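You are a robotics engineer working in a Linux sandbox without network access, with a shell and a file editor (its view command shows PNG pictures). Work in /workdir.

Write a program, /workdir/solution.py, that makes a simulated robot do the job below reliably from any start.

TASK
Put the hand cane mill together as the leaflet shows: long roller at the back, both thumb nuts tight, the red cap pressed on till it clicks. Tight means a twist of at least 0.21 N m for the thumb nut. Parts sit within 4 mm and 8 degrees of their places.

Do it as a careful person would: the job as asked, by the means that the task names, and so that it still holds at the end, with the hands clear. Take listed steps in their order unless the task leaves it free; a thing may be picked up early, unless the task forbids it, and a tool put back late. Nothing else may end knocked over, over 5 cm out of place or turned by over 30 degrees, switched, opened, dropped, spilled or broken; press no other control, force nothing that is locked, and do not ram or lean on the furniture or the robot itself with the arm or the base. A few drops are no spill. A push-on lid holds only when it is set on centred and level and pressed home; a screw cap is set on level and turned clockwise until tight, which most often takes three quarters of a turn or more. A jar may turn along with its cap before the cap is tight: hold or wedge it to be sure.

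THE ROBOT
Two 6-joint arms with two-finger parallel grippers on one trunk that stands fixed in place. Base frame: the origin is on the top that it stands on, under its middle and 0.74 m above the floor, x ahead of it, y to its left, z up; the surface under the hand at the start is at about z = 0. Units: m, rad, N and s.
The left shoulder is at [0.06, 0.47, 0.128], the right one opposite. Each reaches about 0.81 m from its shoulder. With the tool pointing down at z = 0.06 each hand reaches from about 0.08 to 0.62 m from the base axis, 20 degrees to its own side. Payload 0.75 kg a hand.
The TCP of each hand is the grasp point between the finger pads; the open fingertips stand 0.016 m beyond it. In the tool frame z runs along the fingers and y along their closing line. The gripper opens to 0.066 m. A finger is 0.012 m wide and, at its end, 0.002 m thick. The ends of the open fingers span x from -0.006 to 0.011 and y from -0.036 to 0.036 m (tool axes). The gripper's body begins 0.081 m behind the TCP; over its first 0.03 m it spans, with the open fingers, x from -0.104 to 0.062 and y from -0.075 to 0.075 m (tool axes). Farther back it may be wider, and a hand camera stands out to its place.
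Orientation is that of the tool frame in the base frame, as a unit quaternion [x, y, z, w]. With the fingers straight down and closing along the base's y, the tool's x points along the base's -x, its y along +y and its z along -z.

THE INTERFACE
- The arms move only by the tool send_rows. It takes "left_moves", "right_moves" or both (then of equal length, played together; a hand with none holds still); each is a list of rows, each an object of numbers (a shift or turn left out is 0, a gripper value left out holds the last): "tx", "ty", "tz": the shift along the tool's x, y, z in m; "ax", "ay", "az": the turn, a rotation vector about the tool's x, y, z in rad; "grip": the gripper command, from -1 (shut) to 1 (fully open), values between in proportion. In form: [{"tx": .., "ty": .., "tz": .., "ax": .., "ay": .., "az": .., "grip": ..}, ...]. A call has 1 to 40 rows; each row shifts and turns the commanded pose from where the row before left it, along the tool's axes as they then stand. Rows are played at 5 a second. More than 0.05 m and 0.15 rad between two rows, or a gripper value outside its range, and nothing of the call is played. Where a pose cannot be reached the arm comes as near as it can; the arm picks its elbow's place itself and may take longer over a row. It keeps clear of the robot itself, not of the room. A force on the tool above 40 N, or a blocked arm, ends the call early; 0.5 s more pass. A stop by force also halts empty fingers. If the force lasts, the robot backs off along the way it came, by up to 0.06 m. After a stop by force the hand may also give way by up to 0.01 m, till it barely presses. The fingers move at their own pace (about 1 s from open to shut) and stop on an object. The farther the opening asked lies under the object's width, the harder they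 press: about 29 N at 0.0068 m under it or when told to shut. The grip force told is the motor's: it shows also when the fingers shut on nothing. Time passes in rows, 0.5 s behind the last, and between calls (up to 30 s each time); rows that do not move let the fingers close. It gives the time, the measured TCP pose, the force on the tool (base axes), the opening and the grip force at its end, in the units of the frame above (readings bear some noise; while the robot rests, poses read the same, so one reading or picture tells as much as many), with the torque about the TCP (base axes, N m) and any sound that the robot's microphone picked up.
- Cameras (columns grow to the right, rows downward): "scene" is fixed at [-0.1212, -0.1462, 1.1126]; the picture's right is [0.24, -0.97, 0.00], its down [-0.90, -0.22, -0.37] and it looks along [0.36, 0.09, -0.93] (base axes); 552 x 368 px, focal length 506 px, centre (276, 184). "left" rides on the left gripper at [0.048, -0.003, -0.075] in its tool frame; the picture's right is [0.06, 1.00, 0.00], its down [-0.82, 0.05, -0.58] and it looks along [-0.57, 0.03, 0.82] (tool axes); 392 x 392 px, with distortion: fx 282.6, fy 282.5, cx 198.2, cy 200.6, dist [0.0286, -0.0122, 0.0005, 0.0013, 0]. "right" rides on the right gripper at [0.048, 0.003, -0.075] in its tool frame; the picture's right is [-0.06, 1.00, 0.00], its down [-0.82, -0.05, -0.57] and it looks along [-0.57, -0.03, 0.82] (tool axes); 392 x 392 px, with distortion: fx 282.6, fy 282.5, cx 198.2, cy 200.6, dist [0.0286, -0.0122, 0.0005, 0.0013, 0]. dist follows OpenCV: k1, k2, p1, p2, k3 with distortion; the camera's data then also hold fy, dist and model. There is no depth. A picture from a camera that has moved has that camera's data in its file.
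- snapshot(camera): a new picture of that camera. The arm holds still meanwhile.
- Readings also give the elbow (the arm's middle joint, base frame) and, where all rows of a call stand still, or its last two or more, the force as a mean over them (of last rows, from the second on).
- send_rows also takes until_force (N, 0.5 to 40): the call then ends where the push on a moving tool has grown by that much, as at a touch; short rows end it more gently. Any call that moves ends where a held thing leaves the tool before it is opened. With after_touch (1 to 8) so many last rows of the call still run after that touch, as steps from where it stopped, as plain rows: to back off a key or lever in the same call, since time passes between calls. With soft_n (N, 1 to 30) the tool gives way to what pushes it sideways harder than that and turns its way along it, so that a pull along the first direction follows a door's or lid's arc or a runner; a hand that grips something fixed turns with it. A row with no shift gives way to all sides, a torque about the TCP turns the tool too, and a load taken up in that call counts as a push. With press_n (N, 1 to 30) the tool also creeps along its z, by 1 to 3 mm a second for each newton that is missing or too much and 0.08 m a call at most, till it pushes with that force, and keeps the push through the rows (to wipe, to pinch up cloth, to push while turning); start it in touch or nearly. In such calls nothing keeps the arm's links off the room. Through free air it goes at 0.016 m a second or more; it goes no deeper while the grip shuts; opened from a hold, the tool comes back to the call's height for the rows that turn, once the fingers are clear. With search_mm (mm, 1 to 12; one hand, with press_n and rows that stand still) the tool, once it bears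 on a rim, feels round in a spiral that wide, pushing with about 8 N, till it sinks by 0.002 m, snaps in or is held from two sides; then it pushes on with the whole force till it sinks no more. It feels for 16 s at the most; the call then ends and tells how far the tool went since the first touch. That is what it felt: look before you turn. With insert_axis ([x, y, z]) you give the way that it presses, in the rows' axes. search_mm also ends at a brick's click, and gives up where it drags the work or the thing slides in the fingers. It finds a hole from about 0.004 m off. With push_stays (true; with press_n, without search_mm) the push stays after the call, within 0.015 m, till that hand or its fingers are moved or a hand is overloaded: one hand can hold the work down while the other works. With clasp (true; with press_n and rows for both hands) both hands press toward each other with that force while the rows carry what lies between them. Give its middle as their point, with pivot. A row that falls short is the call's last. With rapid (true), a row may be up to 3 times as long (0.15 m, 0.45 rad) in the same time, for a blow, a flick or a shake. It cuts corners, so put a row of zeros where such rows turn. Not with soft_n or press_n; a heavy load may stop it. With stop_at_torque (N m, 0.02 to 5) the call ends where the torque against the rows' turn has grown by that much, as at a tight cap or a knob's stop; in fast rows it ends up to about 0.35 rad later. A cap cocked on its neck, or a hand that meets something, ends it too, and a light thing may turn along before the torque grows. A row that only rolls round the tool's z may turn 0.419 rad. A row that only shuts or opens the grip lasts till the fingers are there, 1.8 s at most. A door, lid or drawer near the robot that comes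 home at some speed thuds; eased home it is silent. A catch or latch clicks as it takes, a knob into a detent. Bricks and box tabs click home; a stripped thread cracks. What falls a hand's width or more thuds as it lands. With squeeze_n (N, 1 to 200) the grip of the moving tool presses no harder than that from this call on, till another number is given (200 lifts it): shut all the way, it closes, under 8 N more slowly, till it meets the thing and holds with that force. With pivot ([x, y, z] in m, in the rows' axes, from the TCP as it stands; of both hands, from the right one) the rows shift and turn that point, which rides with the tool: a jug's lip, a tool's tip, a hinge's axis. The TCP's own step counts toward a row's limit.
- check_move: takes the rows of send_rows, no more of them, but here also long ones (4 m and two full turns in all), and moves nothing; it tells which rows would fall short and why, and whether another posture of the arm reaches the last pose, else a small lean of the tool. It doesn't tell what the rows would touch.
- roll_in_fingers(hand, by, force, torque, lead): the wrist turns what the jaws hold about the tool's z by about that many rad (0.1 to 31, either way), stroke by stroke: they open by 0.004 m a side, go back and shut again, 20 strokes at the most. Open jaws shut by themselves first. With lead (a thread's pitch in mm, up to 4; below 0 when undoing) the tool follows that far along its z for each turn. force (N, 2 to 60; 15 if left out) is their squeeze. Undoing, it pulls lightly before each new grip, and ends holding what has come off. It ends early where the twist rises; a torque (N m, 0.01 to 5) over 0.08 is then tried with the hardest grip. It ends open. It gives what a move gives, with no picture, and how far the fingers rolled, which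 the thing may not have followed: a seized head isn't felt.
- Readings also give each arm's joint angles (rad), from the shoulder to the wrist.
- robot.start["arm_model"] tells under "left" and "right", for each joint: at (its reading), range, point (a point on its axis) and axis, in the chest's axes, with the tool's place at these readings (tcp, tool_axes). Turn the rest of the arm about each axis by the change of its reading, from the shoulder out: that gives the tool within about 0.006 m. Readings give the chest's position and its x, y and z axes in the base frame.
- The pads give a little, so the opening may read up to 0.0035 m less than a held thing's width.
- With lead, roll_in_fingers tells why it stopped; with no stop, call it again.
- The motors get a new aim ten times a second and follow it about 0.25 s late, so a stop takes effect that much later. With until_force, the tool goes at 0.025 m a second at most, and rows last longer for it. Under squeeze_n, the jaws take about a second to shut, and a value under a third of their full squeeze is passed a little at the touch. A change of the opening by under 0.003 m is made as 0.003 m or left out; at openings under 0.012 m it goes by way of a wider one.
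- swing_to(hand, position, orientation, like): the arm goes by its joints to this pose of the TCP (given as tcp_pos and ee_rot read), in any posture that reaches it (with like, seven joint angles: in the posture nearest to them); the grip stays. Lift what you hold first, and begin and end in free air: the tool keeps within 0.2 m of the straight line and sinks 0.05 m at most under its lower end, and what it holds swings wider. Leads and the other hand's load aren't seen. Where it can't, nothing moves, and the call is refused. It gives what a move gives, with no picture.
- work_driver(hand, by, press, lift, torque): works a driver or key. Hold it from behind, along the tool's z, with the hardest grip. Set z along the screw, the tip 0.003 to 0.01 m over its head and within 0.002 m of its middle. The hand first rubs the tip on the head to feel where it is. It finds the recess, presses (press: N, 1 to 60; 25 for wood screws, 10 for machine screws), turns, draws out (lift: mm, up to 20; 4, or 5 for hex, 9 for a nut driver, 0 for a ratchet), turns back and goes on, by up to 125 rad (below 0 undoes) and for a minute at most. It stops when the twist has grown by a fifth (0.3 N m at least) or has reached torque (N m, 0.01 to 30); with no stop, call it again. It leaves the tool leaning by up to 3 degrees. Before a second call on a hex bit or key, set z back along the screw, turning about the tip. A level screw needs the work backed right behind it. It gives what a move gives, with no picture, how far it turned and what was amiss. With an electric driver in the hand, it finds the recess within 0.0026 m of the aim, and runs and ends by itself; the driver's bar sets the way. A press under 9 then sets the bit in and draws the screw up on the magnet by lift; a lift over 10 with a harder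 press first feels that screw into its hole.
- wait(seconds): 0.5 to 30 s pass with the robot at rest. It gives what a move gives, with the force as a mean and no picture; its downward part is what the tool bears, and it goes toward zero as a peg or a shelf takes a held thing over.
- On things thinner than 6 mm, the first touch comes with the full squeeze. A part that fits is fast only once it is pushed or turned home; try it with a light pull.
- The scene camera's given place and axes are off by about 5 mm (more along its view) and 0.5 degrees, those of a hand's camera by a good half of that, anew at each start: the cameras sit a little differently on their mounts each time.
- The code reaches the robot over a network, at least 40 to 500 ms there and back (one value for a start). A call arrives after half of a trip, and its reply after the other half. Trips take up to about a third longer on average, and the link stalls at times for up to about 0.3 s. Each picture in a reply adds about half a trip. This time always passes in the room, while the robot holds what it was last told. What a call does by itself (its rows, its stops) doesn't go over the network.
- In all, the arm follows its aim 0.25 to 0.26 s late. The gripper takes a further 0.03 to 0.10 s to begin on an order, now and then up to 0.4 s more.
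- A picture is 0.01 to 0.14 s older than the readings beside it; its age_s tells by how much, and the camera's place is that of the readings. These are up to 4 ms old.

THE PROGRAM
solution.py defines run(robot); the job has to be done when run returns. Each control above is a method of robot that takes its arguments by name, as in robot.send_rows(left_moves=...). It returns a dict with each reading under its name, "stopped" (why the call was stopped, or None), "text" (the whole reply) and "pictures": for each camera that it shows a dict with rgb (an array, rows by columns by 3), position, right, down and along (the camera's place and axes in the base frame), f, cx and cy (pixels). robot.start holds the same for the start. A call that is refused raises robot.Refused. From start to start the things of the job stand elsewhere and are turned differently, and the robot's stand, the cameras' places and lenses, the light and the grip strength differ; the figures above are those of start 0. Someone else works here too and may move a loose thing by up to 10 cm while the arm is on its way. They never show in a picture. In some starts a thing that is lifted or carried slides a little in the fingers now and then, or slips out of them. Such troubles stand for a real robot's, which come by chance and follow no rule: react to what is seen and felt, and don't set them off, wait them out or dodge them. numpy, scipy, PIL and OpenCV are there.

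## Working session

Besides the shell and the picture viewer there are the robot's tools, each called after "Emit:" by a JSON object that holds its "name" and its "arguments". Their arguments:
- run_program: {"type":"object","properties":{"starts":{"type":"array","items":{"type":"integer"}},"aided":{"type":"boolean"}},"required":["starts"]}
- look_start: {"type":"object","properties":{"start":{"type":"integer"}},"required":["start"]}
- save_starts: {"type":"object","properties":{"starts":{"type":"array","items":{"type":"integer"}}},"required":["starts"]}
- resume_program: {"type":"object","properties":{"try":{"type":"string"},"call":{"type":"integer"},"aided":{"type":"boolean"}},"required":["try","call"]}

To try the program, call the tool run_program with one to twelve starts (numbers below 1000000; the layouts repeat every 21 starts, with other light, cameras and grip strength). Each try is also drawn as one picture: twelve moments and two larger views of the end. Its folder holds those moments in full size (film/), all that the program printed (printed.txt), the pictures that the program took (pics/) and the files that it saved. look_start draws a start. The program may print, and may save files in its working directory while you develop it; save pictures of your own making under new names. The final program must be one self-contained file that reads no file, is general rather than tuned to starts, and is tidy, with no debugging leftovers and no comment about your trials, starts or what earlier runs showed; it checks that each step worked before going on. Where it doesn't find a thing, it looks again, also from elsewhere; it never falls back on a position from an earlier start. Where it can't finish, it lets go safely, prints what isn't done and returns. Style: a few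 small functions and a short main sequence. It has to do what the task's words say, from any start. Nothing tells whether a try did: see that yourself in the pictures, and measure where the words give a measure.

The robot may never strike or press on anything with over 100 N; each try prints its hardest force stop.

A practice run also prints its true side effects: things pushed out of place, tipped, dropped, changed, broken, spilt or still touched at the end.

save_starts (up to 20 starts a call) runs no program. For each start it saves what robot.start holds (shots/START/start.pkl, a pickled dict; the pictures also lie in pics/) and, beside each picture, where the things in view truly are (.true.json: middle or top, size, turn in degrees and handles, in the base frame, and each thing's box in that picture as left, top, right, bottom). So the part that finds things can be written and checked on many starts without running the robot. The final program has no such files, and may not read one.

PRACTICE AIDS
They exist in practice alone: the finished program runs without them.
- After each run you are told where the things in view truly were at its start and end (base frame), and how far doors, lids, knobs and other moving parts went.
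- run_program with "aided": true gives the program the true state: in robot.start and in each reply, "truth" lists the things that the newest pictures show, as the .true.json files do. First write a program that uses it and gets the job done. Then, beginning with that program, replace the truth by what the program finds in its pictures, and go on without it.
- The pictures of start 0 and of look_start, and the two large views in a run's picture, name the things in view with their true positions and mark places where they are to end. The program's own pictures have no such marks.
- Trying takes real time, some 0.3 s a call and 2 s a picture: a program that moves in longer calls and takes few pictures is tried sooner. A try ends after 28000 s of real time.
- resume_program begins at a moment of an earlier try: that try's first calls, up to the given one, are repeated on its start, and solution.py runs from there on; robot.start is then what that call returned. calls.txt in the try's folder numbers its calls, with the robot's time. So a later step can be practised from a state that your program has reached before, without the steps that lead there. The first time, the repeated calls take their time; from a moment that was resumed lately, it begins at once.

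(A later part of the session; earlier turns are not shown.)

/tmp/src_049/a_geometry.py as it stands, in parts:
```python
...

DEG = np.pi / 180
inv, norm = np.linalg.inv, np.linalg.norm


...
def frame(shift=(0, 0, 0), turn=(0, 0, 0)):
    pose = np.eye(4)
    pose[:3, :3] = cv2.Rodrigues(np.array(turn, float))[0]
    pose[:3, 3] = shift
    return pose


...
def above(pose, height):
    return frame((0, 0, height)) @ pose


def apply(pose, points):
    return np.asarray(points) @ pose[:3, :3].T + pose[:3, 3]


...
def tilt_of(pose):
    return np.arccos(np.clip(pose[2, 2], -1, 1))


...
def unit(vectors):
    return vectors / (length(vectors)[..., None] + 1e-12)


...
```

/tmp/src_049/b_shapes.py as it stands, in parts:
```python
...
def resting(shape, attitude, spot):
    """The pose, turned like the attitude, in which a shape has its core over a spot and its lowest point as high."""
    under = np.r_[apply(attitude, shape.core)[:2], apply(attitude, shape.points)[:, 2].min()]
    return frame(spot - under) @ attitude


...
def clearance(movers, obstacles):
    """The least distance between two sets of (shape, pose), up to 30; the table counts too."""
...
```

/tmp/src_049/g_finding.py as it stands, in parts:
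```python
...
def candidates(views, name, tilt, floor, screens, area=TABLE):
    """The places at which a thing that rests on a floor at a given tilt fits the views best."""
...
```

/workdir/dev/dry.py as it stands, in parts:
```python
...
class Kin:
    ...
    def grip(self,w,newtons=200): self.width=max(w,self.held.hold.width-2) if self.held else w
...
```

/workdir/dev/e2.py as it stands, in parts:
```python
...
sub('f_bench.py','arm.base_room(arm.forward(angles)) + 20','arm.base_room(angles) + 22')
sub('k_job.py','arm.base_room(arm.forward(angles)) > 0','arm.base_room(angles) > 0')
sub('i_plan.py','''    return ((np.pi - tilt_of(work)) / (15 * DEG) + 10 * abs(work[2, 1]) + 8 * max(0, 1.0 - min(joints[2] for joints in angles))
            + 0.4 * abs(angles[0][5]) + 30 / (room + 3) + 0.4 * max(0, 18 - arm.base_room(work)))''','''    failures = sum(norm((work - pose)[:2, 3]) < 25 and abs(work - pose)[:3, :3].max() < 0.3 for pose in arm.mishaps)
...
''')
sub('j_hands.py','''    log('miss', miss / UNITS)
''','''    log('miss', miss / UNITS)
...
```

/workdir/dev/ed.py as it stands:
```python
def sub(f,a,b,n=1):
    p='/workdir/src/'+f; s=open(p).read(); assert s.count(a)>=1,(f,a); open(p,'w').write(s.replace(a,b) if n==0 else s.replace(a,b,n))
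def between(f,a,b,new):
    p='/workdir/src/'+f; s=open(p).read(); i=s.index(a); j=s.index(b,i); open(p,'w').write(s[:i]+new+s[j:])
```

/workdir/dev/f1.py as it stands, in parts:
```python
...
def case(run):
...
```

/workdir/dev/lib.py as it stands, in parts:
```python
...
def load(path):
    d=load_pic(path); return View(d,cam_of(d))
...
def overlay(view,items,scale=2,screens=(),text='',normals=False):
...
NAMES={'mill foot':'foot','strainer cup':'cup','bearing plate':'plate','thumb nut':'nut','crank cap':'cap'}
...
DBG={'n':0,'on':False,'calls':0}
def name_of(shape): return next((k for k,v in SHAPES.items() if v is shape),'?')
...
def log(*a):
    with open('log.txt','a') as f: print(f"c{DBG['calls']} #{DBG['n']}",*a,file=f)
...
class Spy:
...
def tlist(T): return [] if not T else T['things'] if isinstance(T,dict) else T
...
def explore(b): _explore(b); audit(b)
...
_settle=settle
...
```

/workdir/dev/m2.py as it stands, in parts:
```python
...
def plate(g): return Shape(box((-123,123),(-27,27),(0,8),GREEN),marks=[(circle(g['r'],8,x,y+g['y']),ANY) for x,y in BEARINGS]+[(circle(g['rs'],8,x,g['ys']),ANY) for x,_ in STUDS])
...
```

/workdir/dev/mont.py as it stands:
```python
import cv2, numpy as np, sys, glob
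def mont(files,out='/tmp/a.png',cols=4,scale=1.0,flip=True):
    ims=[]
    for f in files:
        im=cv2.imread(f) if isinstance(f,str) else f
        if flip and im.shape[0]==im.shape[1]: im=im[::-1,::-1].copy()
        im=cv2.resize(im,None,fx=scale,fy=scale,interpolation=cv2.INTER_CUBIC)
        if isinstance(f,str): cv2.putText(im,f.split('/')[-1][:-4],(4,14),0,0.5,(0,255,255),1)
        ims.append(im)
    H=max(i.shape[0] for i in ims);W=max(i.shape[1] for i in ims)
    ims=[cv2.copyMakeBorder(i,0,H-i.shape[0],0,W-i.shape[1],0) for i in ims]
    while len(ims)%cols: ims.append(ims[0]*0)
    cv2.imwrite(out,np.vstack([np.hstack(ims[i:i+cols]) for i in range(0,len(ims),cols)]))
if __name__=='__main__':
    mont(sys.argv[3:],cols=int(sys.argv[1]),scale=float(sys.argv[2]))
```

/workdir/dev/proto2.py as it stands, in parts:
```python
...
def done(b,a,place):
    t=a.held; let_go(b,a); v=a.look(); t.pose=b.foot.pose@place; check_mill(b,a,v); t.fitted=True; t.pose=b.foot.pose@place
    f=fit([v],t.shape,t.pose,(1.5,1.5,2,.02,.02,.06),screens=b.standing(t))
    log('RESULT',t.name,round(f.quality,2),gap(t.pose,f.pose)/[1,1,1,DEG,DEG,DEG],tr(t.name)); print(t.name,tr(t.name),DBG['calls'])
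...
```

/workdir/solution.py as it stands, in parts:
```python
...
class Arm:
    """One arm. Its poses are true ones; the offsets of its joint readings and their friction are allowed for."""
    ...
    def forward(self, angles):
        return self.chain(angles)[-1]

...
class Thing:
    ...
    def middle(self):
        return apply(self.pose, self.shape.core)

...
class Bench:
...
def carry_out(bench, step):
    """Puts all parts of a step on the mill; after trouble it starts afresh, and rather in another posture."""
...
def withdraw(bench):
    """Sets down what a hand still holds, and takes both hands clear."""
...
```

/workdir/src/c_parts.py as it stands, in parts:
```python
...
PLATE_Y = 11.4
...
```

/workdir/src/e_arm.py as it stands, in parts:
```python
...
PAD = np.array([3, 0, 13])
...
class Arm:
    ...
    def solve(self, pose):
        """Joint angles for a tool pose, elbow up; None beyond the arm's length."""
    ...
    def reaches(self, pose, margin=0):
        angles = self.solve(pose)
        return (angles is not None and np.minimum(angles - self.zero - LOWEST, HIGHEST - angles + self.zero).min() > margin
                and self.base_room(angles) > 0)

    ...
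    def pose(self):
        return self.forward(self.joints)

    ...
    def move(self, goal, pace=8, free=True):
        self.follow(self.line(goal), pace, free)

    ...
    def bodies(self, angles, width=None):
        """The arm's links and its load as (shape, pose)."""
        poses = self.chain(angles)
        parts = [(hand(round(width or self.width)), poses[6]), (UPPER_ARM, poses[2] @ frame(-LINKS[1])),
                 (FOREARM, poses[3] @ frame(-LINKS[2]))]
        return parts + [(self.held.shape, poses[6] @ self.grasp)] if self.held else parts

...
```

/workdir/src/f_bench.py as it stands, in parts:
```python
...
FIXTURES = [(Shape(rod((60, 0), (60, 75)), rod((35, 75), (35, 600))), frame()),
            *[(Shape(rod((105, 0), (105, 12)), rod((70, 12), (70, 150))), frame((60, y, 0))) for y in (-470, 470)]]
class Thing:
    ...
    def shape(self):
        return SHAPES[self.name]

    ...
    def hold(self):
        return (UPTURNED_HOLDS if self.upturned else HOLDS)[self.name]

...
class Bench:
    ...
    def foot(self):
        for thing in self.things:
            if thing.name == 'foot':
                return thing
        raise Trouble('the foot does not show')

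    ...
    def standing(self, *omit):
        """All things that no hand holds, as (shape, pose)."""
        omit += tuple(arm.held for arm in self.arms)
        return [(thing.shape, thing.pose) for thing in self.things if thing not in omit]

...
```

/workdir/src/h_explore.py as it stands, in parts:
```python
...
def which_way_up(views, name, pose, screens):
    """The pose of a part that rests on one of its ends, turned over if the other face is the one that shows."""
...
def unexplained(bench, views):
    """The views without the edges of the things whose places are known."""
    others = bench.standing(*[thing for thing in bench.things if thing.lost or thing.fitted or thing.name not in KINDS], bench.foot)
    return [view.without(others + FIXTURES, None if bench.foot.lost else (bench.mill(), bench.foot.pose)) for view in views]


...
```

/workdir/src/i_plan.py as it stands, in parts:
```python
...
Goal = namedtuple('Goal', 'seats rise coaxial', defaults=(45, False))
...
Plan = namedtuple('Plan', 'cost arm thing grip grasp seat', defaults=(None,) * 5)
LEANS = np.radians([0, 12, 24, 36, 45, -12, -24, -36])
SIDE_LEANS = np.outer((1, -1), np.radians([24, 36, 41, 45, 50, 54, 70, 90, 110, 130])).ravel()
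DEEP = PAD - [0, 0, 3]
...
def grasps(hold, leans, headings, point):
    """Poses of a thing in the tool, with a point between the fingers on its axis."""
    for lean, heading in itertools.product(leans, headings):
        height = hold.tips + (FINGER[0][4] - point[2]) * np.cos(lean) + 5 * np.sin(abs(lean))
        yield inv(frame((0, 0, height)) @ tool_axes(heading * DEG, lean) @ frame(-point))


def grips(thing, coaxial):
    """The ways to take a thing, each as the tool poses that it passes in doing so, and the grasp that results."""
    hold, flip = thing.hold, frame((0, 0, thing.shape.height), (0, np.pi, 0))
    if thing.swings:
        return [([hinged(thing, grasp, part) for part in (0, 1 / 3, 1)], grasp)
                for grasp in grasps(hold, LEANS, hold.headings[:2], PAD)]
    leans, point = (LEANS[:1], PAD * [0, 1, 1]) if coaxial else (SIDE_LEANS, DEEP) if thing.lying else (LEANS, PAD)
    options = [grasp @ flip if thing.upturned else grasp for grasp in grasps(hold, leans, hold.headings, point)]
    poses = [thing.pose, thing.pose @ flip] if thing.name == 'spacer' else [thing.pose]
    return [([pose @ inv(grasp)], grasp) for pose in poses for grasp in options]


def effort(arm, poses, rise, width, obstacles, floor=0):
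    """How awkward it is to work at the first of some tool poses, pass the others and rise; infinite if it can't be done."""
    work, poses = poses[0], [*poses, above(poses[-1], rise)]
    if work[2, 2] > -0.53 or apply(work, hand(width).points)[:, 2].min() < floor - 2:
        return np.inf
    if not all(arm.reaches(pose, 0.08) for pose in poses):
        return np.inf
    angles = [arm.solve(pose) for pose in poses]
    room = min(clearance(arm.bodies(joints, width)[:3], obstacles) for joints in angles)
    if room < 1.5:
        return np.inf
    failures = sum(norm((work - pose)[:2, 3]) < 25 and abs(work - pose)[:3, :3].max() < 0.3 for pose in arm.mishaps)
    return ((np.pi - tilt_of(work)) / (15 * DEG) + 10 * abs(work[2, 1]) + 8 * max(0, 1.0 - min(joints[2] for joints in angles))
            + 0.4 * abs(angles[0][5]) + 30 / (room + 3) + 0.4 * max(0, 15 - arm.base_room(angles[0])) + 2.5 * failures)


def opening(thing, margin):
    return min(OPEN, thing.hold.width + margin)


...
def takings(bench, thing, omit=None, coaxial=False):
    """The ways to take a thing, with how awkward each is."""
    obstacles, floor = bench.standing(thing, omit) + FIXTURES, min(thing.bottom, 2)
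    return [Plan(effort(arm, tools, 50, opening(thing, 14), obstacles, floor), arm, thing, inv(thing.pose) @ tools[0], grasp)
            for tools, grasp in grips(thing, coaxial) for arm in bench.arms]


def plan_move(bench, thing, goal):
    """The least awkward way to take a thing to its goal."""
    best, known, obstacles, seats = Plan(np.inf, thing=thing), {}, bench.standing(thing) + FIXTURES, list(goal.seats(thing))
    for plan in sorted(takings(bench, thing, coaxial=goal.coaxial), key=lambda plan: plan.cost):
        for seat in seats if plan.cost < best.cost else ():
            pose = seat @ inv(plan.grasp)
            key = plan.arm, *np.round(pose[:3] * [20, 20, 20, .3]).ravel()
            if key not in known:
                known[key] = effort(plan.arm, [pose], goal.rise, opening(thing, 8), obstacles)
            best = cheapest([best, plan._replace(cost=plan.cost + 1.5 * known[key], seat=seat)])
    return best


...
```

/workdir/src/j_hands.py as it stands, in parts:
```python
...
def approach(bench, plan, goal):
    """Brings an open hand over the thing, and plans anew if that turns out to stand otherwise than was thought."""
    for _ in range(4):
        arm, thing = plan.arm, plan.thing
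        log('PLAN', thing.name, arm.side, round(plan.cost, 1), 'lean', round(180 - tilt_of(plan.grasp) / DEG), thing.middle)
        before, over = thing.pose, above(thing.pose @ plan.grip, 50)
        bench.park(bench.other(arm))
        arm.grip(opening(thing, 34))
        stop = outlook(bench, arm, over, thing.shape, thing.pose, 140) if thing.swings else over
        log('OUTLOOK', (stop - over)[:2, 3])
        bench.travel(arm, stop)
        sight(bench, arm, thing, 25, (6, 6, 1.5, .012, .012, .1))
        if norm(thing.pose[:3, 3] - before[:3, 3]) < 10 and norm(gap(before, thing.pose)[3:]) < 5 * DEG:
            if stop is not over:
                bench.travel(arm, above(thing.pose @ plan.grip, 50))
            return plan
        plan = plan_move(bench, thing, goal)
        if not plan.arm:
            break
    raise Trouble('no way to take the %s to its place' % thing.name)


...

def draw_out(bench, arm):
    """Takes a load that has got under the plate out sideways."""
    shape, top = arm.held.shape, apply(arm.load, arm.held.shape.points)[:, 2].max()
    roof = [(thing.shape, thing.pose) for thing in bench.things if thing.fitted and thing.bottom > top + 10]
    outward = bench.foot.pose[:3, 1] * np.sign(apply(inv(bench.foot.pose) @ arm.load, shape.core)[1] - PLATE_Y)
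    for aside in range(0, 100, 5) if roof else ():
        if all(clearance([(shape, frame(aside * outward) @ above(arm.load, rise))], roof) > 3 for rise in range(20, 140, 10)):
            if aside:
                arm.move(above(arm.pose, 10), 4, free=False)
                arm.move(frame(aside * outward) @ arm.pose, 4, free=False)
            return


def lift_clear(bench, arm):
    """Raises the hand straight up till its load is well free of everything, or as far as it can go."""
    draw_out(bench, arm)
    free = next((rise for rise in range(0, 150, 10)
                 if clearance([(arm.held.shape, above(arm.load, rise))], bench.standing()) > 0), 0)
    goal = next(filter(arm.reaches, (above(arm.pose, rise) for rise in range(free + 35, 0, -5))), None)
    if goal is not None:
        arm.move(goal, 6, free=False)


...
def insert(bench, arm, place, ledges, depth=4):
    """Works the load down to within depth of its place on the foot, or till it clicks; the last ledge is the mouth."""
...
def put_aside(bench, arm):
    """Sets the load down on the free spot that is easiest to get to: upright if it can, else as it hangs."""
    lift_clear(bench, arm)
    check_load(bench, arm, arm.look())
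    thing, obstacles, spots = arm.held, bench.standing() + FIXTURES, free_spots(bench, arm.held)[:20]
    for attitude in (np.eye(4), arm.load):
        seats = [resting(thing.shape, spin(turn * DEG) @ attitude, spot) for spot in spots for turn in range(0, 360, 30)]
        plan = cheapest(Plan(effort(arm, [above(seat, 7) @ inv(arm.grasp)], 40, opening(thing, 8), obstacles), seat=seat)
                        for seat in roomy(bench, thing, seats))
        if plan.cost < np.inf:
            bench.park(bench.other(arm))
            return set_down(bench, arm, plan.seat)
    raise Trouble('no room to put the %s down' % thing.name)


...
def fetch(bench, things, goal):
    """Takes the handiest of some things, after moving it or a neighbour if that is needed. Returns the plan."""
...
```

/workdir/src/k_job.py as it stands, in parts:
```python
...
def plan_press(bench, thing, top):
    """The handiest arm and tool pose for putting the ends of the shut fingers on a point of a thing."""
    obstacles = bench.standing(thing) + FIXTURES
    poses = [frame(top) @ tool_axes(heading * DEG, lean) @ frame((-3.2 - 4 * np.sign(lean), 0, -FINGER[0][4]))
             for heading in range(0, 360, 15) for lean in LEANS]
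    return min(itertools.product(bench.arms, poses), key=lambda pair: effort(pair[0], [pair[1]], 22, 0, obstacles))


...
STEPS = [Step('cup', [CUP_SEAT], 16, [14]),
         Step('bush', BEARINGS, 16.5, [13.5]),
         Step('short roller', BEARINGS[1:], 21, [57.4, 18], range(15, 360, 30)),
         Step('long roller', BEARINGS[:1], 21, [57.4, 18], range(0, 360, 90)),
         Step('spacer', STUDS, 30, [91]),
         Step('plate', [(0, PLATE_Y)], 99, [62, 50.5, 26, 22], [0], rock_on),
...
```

```bash
cd /workdir/dev; export OMP_NUM_THREADS=1 OPENBLAS_NUM_THREADS=1; cat > /tmp/t2.py <<'EOF'
import sys; sys.path.insert(0,'/workdir/dev')
from f1 import *
b,t,V,C,screens,true=case('050_start89'); t0=time.time()
lib.log=print
W=unexplained(b,V+C); ims=[]
found=[c for r in ((0,26.4),(180,26.4),(90,0)) for c in candidates(W,t.name,*r,screens,(true-150,true+150))]
for c in sorted(found,key=likelihood,reverse=True)[:6]: print('  cand',round(c.score,1),c.thing.middle,round(tilt_of(c.thing.pose)/DEG))
false=max(found,key=lambda c:c.score).thing.pose
for g in [c for c in sorted(found,key=lambda c:-c.score) if norm(c.thing.middle-true)<25][:4]:
    f=lib._settle(W[5:],t.shape,g.thing.pose,screens); print(round(g.score,1),g.thing.middle,'settle',f.quality,f.count,apply(f.pose,t.shape.core),tilt_of(f.pose)/DEG, tilt_of(which_way_up(C,'gear',f.pose,screens))/DEG)
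for v in W[:4]+W[5:]:
    v.image=(v.image*(.5+.5*v.kept*v.free)[...,None]).astype(np.uint8); ims.append(overlay(v,[(t.shape,f.pose),(t.shape,false)],1,screens))
mont(ims,'/tmp/a.png',4,1.0,flip=False)
EOF
python3 /tmp/t2.py
```

```text
  cand 3.8 [219.2  -78.77  32.3 ] 0
  cand 3.1 [219.44 -79.27  35.5 ] 180
  cand 2.6 [217.9  -76.25  32.3 ] 0
  cand 2.6 [216.9  -79.04  35.5 ] 180
  cand 7.0 [286.97  -3.05  25.5 ] 90
  cand 7.0 [286.97  -3.05  25.5 ] 90
FACES gear [(7, 18), (173, 1)]
3.8 [219.2  -78.77  32.3 ] settle 0.7435920633909645 273 [220.   -79.86  35.87] 6.543108085241826 6.600272781000521
FACES gear [(6, 18), (174, 1)]
3.1 [219.44 -79.27  35.5 ] settle 0.5852912592928152 276 [219.92 -79.7   37.67] 7.434724974848785 6.388019020934631
FACES gear [(6, 18), (173, 1)]
2.6 [217.9  -76.25  32.3 ] settle 0.7804196486090638 273 [219.93 -79.87  35.96] 6.500775574783919 6.407154155006899
FACES gear [(6, 18), (173, 1)]
2.6 [216.9  -79.04  35.5 ] settle 0.7918445705960635 273 [219.88 -79.87  35.94] 6.301782378588966 6.369181925597086
```

View /tmp/a.png

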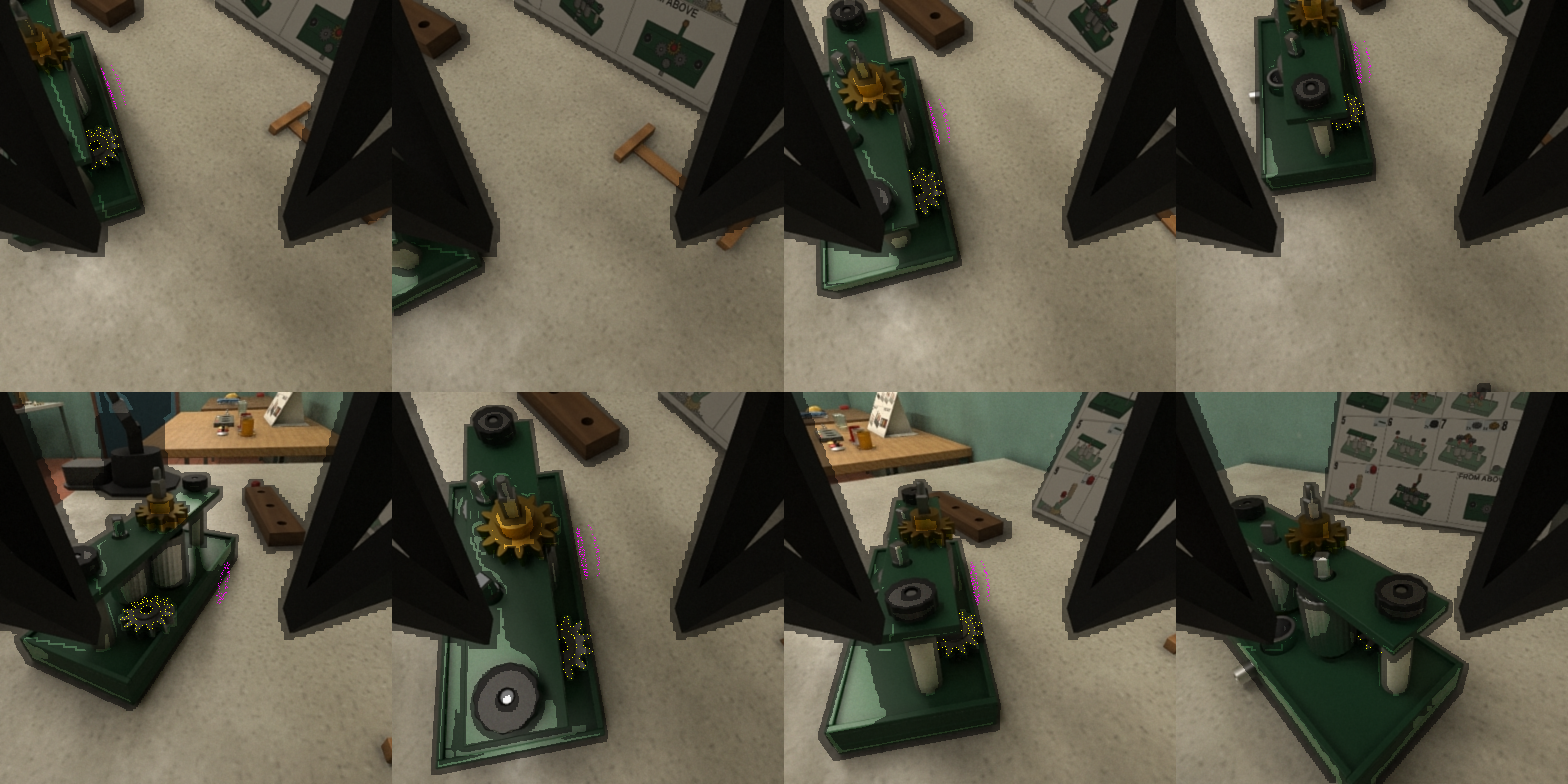

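```bash
cd /workdir/dev; export OMP_NUM_THREADS=1 OPENBLAS_NUM_THREADS=1; cat > /tmp/t2.py <<'EOF'
import sys; sys.path.insert(0,'/workdir/dev')
from f1 import *
b,t,V,C,screens,true=case('050_start89'); t0=time.time()
W=unexplained(b,C)
f=lib._settle(W,t.shape,resting(t.shape,np.eye(4),(219,-79,26.4)),screens); t.pose=f.pose; t.lost=False; print(f.quality,t.middle,apply(inv(b.foot.pose),t.middle),tilt_of(t.pose)/DEG)
obs=b.standing(t)+FIXTURES
for margin in (14,8):
      R=[]
      for tools,grasp in grips(t,False):
        for arm in b.arms:
            w=opening(t,margin); work=tools[0]; poses=[*tools,above(tools[-1],50)]
            if work[2,2]>-.53: continue
            if not all(arm.reaches(p,.08) for p in poses): R.append(('reach',0)); continue
            R.append(('room',[min((round(clearance(arm.bodies(arm.solve(p),w)[:3],[o]),1),name_of(o[0])) for o in obs) for p in poses],arm.side,round(180-tilt_of(grasp)/DEG)))
      print(margin,{k:sum(r[0]==k for r in R) for k in('floor','reach','room')}); [print(r) for r in sorted([r for r in R if r[0]=='room'],key=lambda r:-min(r[1])[0])[:6]]
EOF
python3 /tmp/t2.py
```

```text
0.7776273614615711 [219.86 -79.91  35.96] [64.95 38.21 39.56] 6.267686689947737
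14 {'floor': 0, 'reach': 58, 'room': 134}
('room', [(np.float64(-3.2), 'long roller'), (np.float64(-3.0), 'plate')], 'right', 45)
('room', [(np.float64(-3.8), 'long roller'), (np.float64(-3.2), 'plate')], 'right', 36)
('room', [(np.float64(-4.3), 'plate'), (np.float64(-4.0), 'plate')], 'right', 36)
('room', [(np.float64(-4.5), 'plate'), (np.float64(-4.1), 'plate')], 'right', 45)
('room', [(np.float64(-7.5), 'nut'), (np.float64(-6.1), 'plate')], 'right', 45)
('room', [(np.float64(-8.0), 'long roller'), (np.float64(-4.7), 'drive gear')], 'right', 36)
8 {'floor': 0, 'reach': 58, 'room': 134}
('room', [(np.float64(-1.8), 'long roller'), (np.float64(-3.6), 'plate')], 'right', 45)
('room', [(np.float64(-2.4), 'long roller'), (np.float64(-3.9), 'plate')], 'right', 36)
('room', [(np.float64(-4.3), 'plate'), (np.float64(-4.3), 'plate')], 'right', 36)
('room', [(np.float64(-4.5), 'plate'), (np.float64(-4.3), 'plate')], 'right', 45)
('room', [(np.float64(-7.5), 'nut'), (np.float64(-5.6), 'plate')], 'right', 45)
('room', [(np.float64(-7.6), 'drive gear'), (np.float64(-3.9), 'plate')], 'right', 36)
```

```bash
cd /workdir/dev; export OMP_NUM_THREADS=1 OPENBLAS_NUM_THREADS=1; sed -i 's/^obs=b.standing/lib.LEANS=np.radians([36,45,52,57,-45,-52,-57]); obs=b.standing/' /tmp/t2.py; python3 /tmp/t2.py
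```

```text
0.7776273614615711 [219.86 -79.91  35.96] [64.95 38.21 39.56] 6.267686689947737
14 {'floor': 0, 'reach': 67, 'room': 77}
('room', [(np.float64(2.7), 'long roller'), (np.float64(-2.4), 'plate')], 'right', 57)
('room', [(np.float64(1.4), 'long roller'), (np.float64(-2.5), 'plate')], 'right', 57)
('room', [(np.float64(-0.2), 'long roller'), (np.float64(-2.7), 'plate')], 'right', 52)
('room', [(np.float64(2.0), 'long roller'), (np.float64(-2.7), 'plate')], 'right', 52)
('room', [(np.float64(-0.3), 'long roller'), (np.float64(-3.0), 'plate')], 'right', 45)
('room', [(np.float64(-3.2), 'long roller'), (np.float64(-3.0), 'plate')], 'right', 45)
8 {'floor': 0, 'reach': 67, 'room': 77}
('room', [(np.float64(5.1), 'foot'), (np.float64(-1.6), 'plate')], 'right', 57)
('room', [(np.float64(3.6), 'long roller'), (np.float64(-3.0), 'plate')], 'right', 52)
('room', [(np.float64(3.2), 'long roller'), (np.float64(-3.1), 'plate')], 'right', 57)
('room', [(np.float64(1.5), 'long roller'), (np.float64(-3.4), 'plate')], 'right', 52)
('room', [(np.float64(-1.8), 'long roller'), (np.float64(-3.6), 'plate')], 'right', 45)
('room', [(np.float64(1.7), 'long roller'), (np.float64(-3.6), 'plate')], 'right', 45)
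```

```bash
cd /workdir/dev; export OMP_NUM_THREADS=1 OPENBLAS_NUM_THREADS=1; cat > /tmp/e6.py <<'EOF'
import sys; sys.path.insert(0,'/workdir/dev')
from ed import *
sub('a_geometry.py','''DEG = np.pi / 180
''','''DEG = np.pi / 180
UP = np.array([0, 0, 1])
''')
sub('i_plan.py','LEANS = np.radians([0, 12, 24, 36, 45, -12, -24, -36])','LEANS = np.radians([0, 12, 24, 36, 45, 55, -12, -24, -36])')
sub('i_plan.py','''def effort(arm, poses, rise, width, obstacles, floor=0):
    """How awkward it is to work at the first of some tool poses, pass the others and rise; infinite if it can't be done."""
    work, poses = poses[0], [*poses, above(poses[-1], rise)]''','''def way_out(bench, shape, pose):
    """The direction from which a thing is taken: from above, or slanting from outside if it has got under the plate."""
    top = apply(pose, shape.points)[:, 2].max()
    roof = [(thing.shape, thing.pose) for thing in bench.things if thing.fitted and thing.bottom > top + 10]
    if not roof or all(clearance([(shape, above(pose, rise))], roof) > 3 for rise in range(20, 140, 10)):
        return UP
    side = np.sign(apply(inv(bench.foot.pose) @ pose, shape.core)[1] - PLATE_Y)
    return unit(side * bench.foot.pose[:3, 1] + 0.5 * UP)


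def effort(arm, poses, away, width, obstacles, floor=0):
    """How awkward it is to work at the first of some tool poses, pass the others and draw away; infinite if it can't be done."""
    work, poses = poses[0], [*poses, frame(away) @ poses[-1]]''')
sub('i_plan.py','''    obstacles, floor = bench.standing(thing, omit) + FIXTURES, min(thing.bottom, 2)
    return [Plan(effort(arm, tools, 50, opening''','''    obstacles, floor, away = bench.standing(thing, omit) + FIXTURES, min(thing.bottom, 2), 50 * way_out(bench, thing.shape, thing.pose)
    return [Plan(effort(arm, tools, away, opening''')
sub('i_plan.py','effort(plan.arm, [pose], goal.rise, opening','effort(plan.arm, [pose], goal.rise * UP, opening')
sub('j_hands.py','inv(arm.grasp)], 40, opening(thing, 8)','inv(arm.grasp)], 40 * UP, opening(thing, 8)')
sub('k_job.py','effort(pair[0], [pair[1]], 22, 0, obstacles)','effort(pair[0], [pair[1]], 22 * UP, 0, obstacles)')
sub('j_hands.py','''        before, over = thing.pose, above(thing.pose @ plan.grip, 50)
''','''        before, over = thing.pose, frame(50 * way_out(bench, thing.shape, thing.pose)) @ thing.pose @ plan.grip
''')
sub('j_hands.py','''    arm, thing = plan.arm, plan.thing
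    arm.grip(opening(thing, 14))
    clear = min(40, thing.top - apply(thing.pose @ plan.grip, PAD)[2] + 11)
    for height, pace, sigma in ((clear, 10, 2), (0, 4, 1)):
        arm.move(above(thing.pose @ plan.grip, height), pace)''','''    arm, thing, way = plan.arm, plan.thing, way_out(bench, plan.thing.shape, plan.thing.pose)
    arm.grip(opening(thing, 14))
    clear = min(40, (thing.top - apply(thing.pose @ plan.grip, PAD)[2] + 11) / way[2])
    for distance, pace, sigma in ((clear, 10, 2), (0, 4, 1)):
        arm.move(frame(distance * way) @ thing.pose @ plan.grip, pace)''')
between('j_hands.py','def draw_out','    free = next((rise','''def lift_clear(bench, arm):
    """Raises the hand till its load is well free of everything, or as far as it can go."""
    way = way_out(bench, arm.held.shape, arm.load)
    if way is not UP:
        arm.move(above(arm.pose, 8), 4, free=False)
        arm.move(frame(55 * way) @ arm.pose, 4, free=False)
''')
EOF
python3 /tmp/e6.py; cat > /tmp/t2.py <<'EOF'
import sys; sys.path.insert(0,'/workdir/dev')
from f1 import *
b,t,V,C,screens,true=case('050_start89'); t0=time.time()
W=unexplained(b,C)
f=lib._settle(W,t.shape,resting(t.shape,np.eye(4),(219,-79,26.4)),screens); t.pose=f.pose; t.lost=False; print(f.quality,t.middle,apply(inv(b.foot.pose),t.middle),tilt_of(t.pose)/DEG)
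st=[s for s in STEPS if s.name==t.name][0]; goal=Goal(partial(seats_for,b,st),st.ledges[0]+15,t.name=='nut')
lib.shift=lambda b,t,g:(lambda p:(print('shift',round(p.cost,1),p.arm.side,round(180-tilt_of(p.grasp)/DEG),p.seat[:3,3],round(tilt_of(p.seat)/DEG)),setattr(t,'pose',p.seat)))(plan_move(b,t,g))
lib.take=lambda b,p,g:print('take',p.cost,p.arm.side,round(180-tilt_of(p.grasp)/DEG))
lib.fetch(b,[t],goal); print(time.time()-t0)
EOF
python3 /tmp/t2.py;  python3 dry.py 0
```

```text
0.7776273614615711 [219.86 -79.91  35.96] [64.95 38.21 39.56] 6.267686689947737
take 23.238028143837674 right 55
7.005362510681152
start0 cu:r14/36 bu:r11/0 bu:r12/12 bu:l16/24 sh:l8/24 sh:l20/55 lo:l11/36 sp:r6/0 sp:l6/12 pl:r8/0 nu:r7/0 R5.5 [SHIFT nut] nu:r10/12 nu:r7/0 R5.5 dr:r5/0 ge:r8/0 ge:r8/0 cr:r6/0 ca:l16/36 P0/0.5s 17
```

```bash
cd /workdir/dev; export OMP_NUM_THREADS=1 OPENBLAS_NUM_THREADS=1; cat > /tmp/e7.py <<'EOF'
import sys; sys.path.insert(0,'/workdir/dev')
from ed import *
sub('i_plan.py','LEANS = np.radians([0, 12, 24, 36, 45, 55, -12, -24, -36])','LEANS = np.radians([0, 12, 24, 36, 45, -12, -24, -36])\nLOW_LEANS = np.radians([0, 12, 24, 36, 45, 55])')
sub('i_plan.py','def grips(thing, coaxial):','def grips(thing, coaxial, leans):')
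sub('i_plan.py','''    leans, point = (LEANS[:1], PAD * [0, 1, 1]) if coaxial else (SIDE_LEANS, DEEP) if thing.lying else (LEANS, PAD)''','''    leans, point = ([0], PAD * [0, 1, 1]) if coaxial else (SIDE_LEANS, DEEP) if thing.lying else (leans, PAD)''')
sub('i_plan.py','grasps(hold, LEANS, hold.headings[:2], PAD)','grasps(hold, leans, hold.headings[:2], PAD)')
between('i_plan.py','    obstacles, floor, away =','def plan_move','''    obstacles, floor, way = bench.standing(thing, omit) + FIXTURES, min(thing.bottom, 2), way_out(bench, thing.shape, thing.pose)
    return [Plan(effort(arm, tools, 50 * way, opening(thing, 14), obstacles, floor), arm, thing, inv(thing.pose) @ tools[0], grasp)
            for tools, grasp in grips(thing, coaxial, LEANS if way is UP else LOW_LEANS) for arm in bench.arms]


''')
EOF
python3 /tmp/e7.py; python3 /tmp/t2.py;  python3 dry.py 0
```

```text
0.7776273614615711 [219.86 -79.91  35.96] [64.95 38.21 39.56] 6.267686689947737
take 23.238028143837674 right 55
5.875430345535278
start0 cu:r14/36 bu:r11/0 bu:r12/12 bu:l16/24 sh:l8/24 [SHIFT gear] ge:r6/0 sh:r9/24 lo:l11/36 sp:r6/0 sp:l6/12 pl:r8/0 nu:r7/0 R5.5 [SHIFT nut] nu:r10/12 nu:r10/0 R5.5 dr:r5/0 ge:r8/0 ge:r9/0 cr:r6/0 ca:l16/36 P0/0.6s 21
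```

```bash
cd /workdir/dev; export OMP_NUM_THREADS=1 OPENBLAS_NUM_THREADS=1; cat > exp_drop.py <<'EOF'
"""Practice harness: lets parts fall during the carry, to exercise the recovery."""
import lib
from lib import *
S={'armed':False}
def true_near(t):
    L=[x for x in tlist(DBG.get('truth')) if NAMES.get(x['name'],x['name'])==t.name]
    if not L: return None
    x=min(L,key=lambda x:norm(np.array(x['centre'])*1000-t.middle)); return x['tilt'],np.round(np.array(x['centre'])*1000-t.middle).tolist()
_follow=Arm.follow
def follow(self,path,pace=30,free=True):
    if S['armed'] and self.held and pace==25:
        S['armed']=False
        Q=np.vstack([np.linspace(a,b,12) for a,b in zip([self.joints,*path],path)]); P=np.array([self.forward(q)[:3,3] for q in Q])
        d=np.r_[0,np.cumsum(norm(np.diff(P,axis=0),axis=1))]; k=int(np.searchsorted(d,d[-1]*S['rng'].uniform(.15,.95))); leg=k//12
        _follow(self,[*path[:leg],Q[k]],pace,free)
        print(f"c{DBG['calls']} DROP",self.held.name,self.load[:3,3].round(),'foot frame',apply(inv(S['b'].foot.pose),self.load[:3,3]).round()); log('DROP',self.held.name)
        self.grip(opening(self.held,10)); self.grip(0); path=path[leg:]
    _follow(self,path,pace,free)
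Arm.follow=follow
_carry_over=lib.carry_over
def carry_over(b,arm,place,rise):
    if arm.held.name in S['todo']: S['todo'].remove(arm.held.name); S['armed']=True
    _carry_over(b,arm,place,rise)
lib.carry_over=carry_over
_again=lib.look_again
def look_again(b,t):
    c=DBG['calls']; _again(b,t); print(f"c{DBG['calls']}   found",t.name,t.middle.round(),'tilt',round(tilt_of(t.pose)/DEG),'true',true_near(t),'calls',DBG['calls']-c)
lib.look_again=look_again
def body(robot):
    b=Bench(robot); lib.explore(b); S['b']=b; rng=S['rng']=np.random.default_rng(int(abs(b.foot.pose[0,3])*1000))
    S['todo']=[n for n,p in (('cup',.5),('bush',.5),('short roller',.2),('long roller',.2),('spacer',.6),('nut',.9),('drive gear',.7),('gear',.9),('crank',.8),('cap',.9)) if rng.uniform()<p]
    for st in STEPS:
        try: lib.carry_out(b,st); print(f"c{DBG['calls']} done",st.name)
        except Lost as e:
            print('GAVE UP',st.name,e)
            if st.name not in('cup','nut','gear'): break
            b.things=[t for t in b.things if not(t.name==st.name and not t.fitted and not any(a.held is t for a in b.arms))]
    withdraw(b)
def run(robot):
    try: body(Spy(robot))
    except Exception:
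        import traceback; log('CRASH',traceback.format_exc()); print(traceback.format_exc())
EOF
python3 -c "import exp_drop"; printf "import sys; sys.path.insert(0,'/workdir/dev')\nfrom exp_drop import run\n" > /workdir/solution.py
```

```text
(no output)
```

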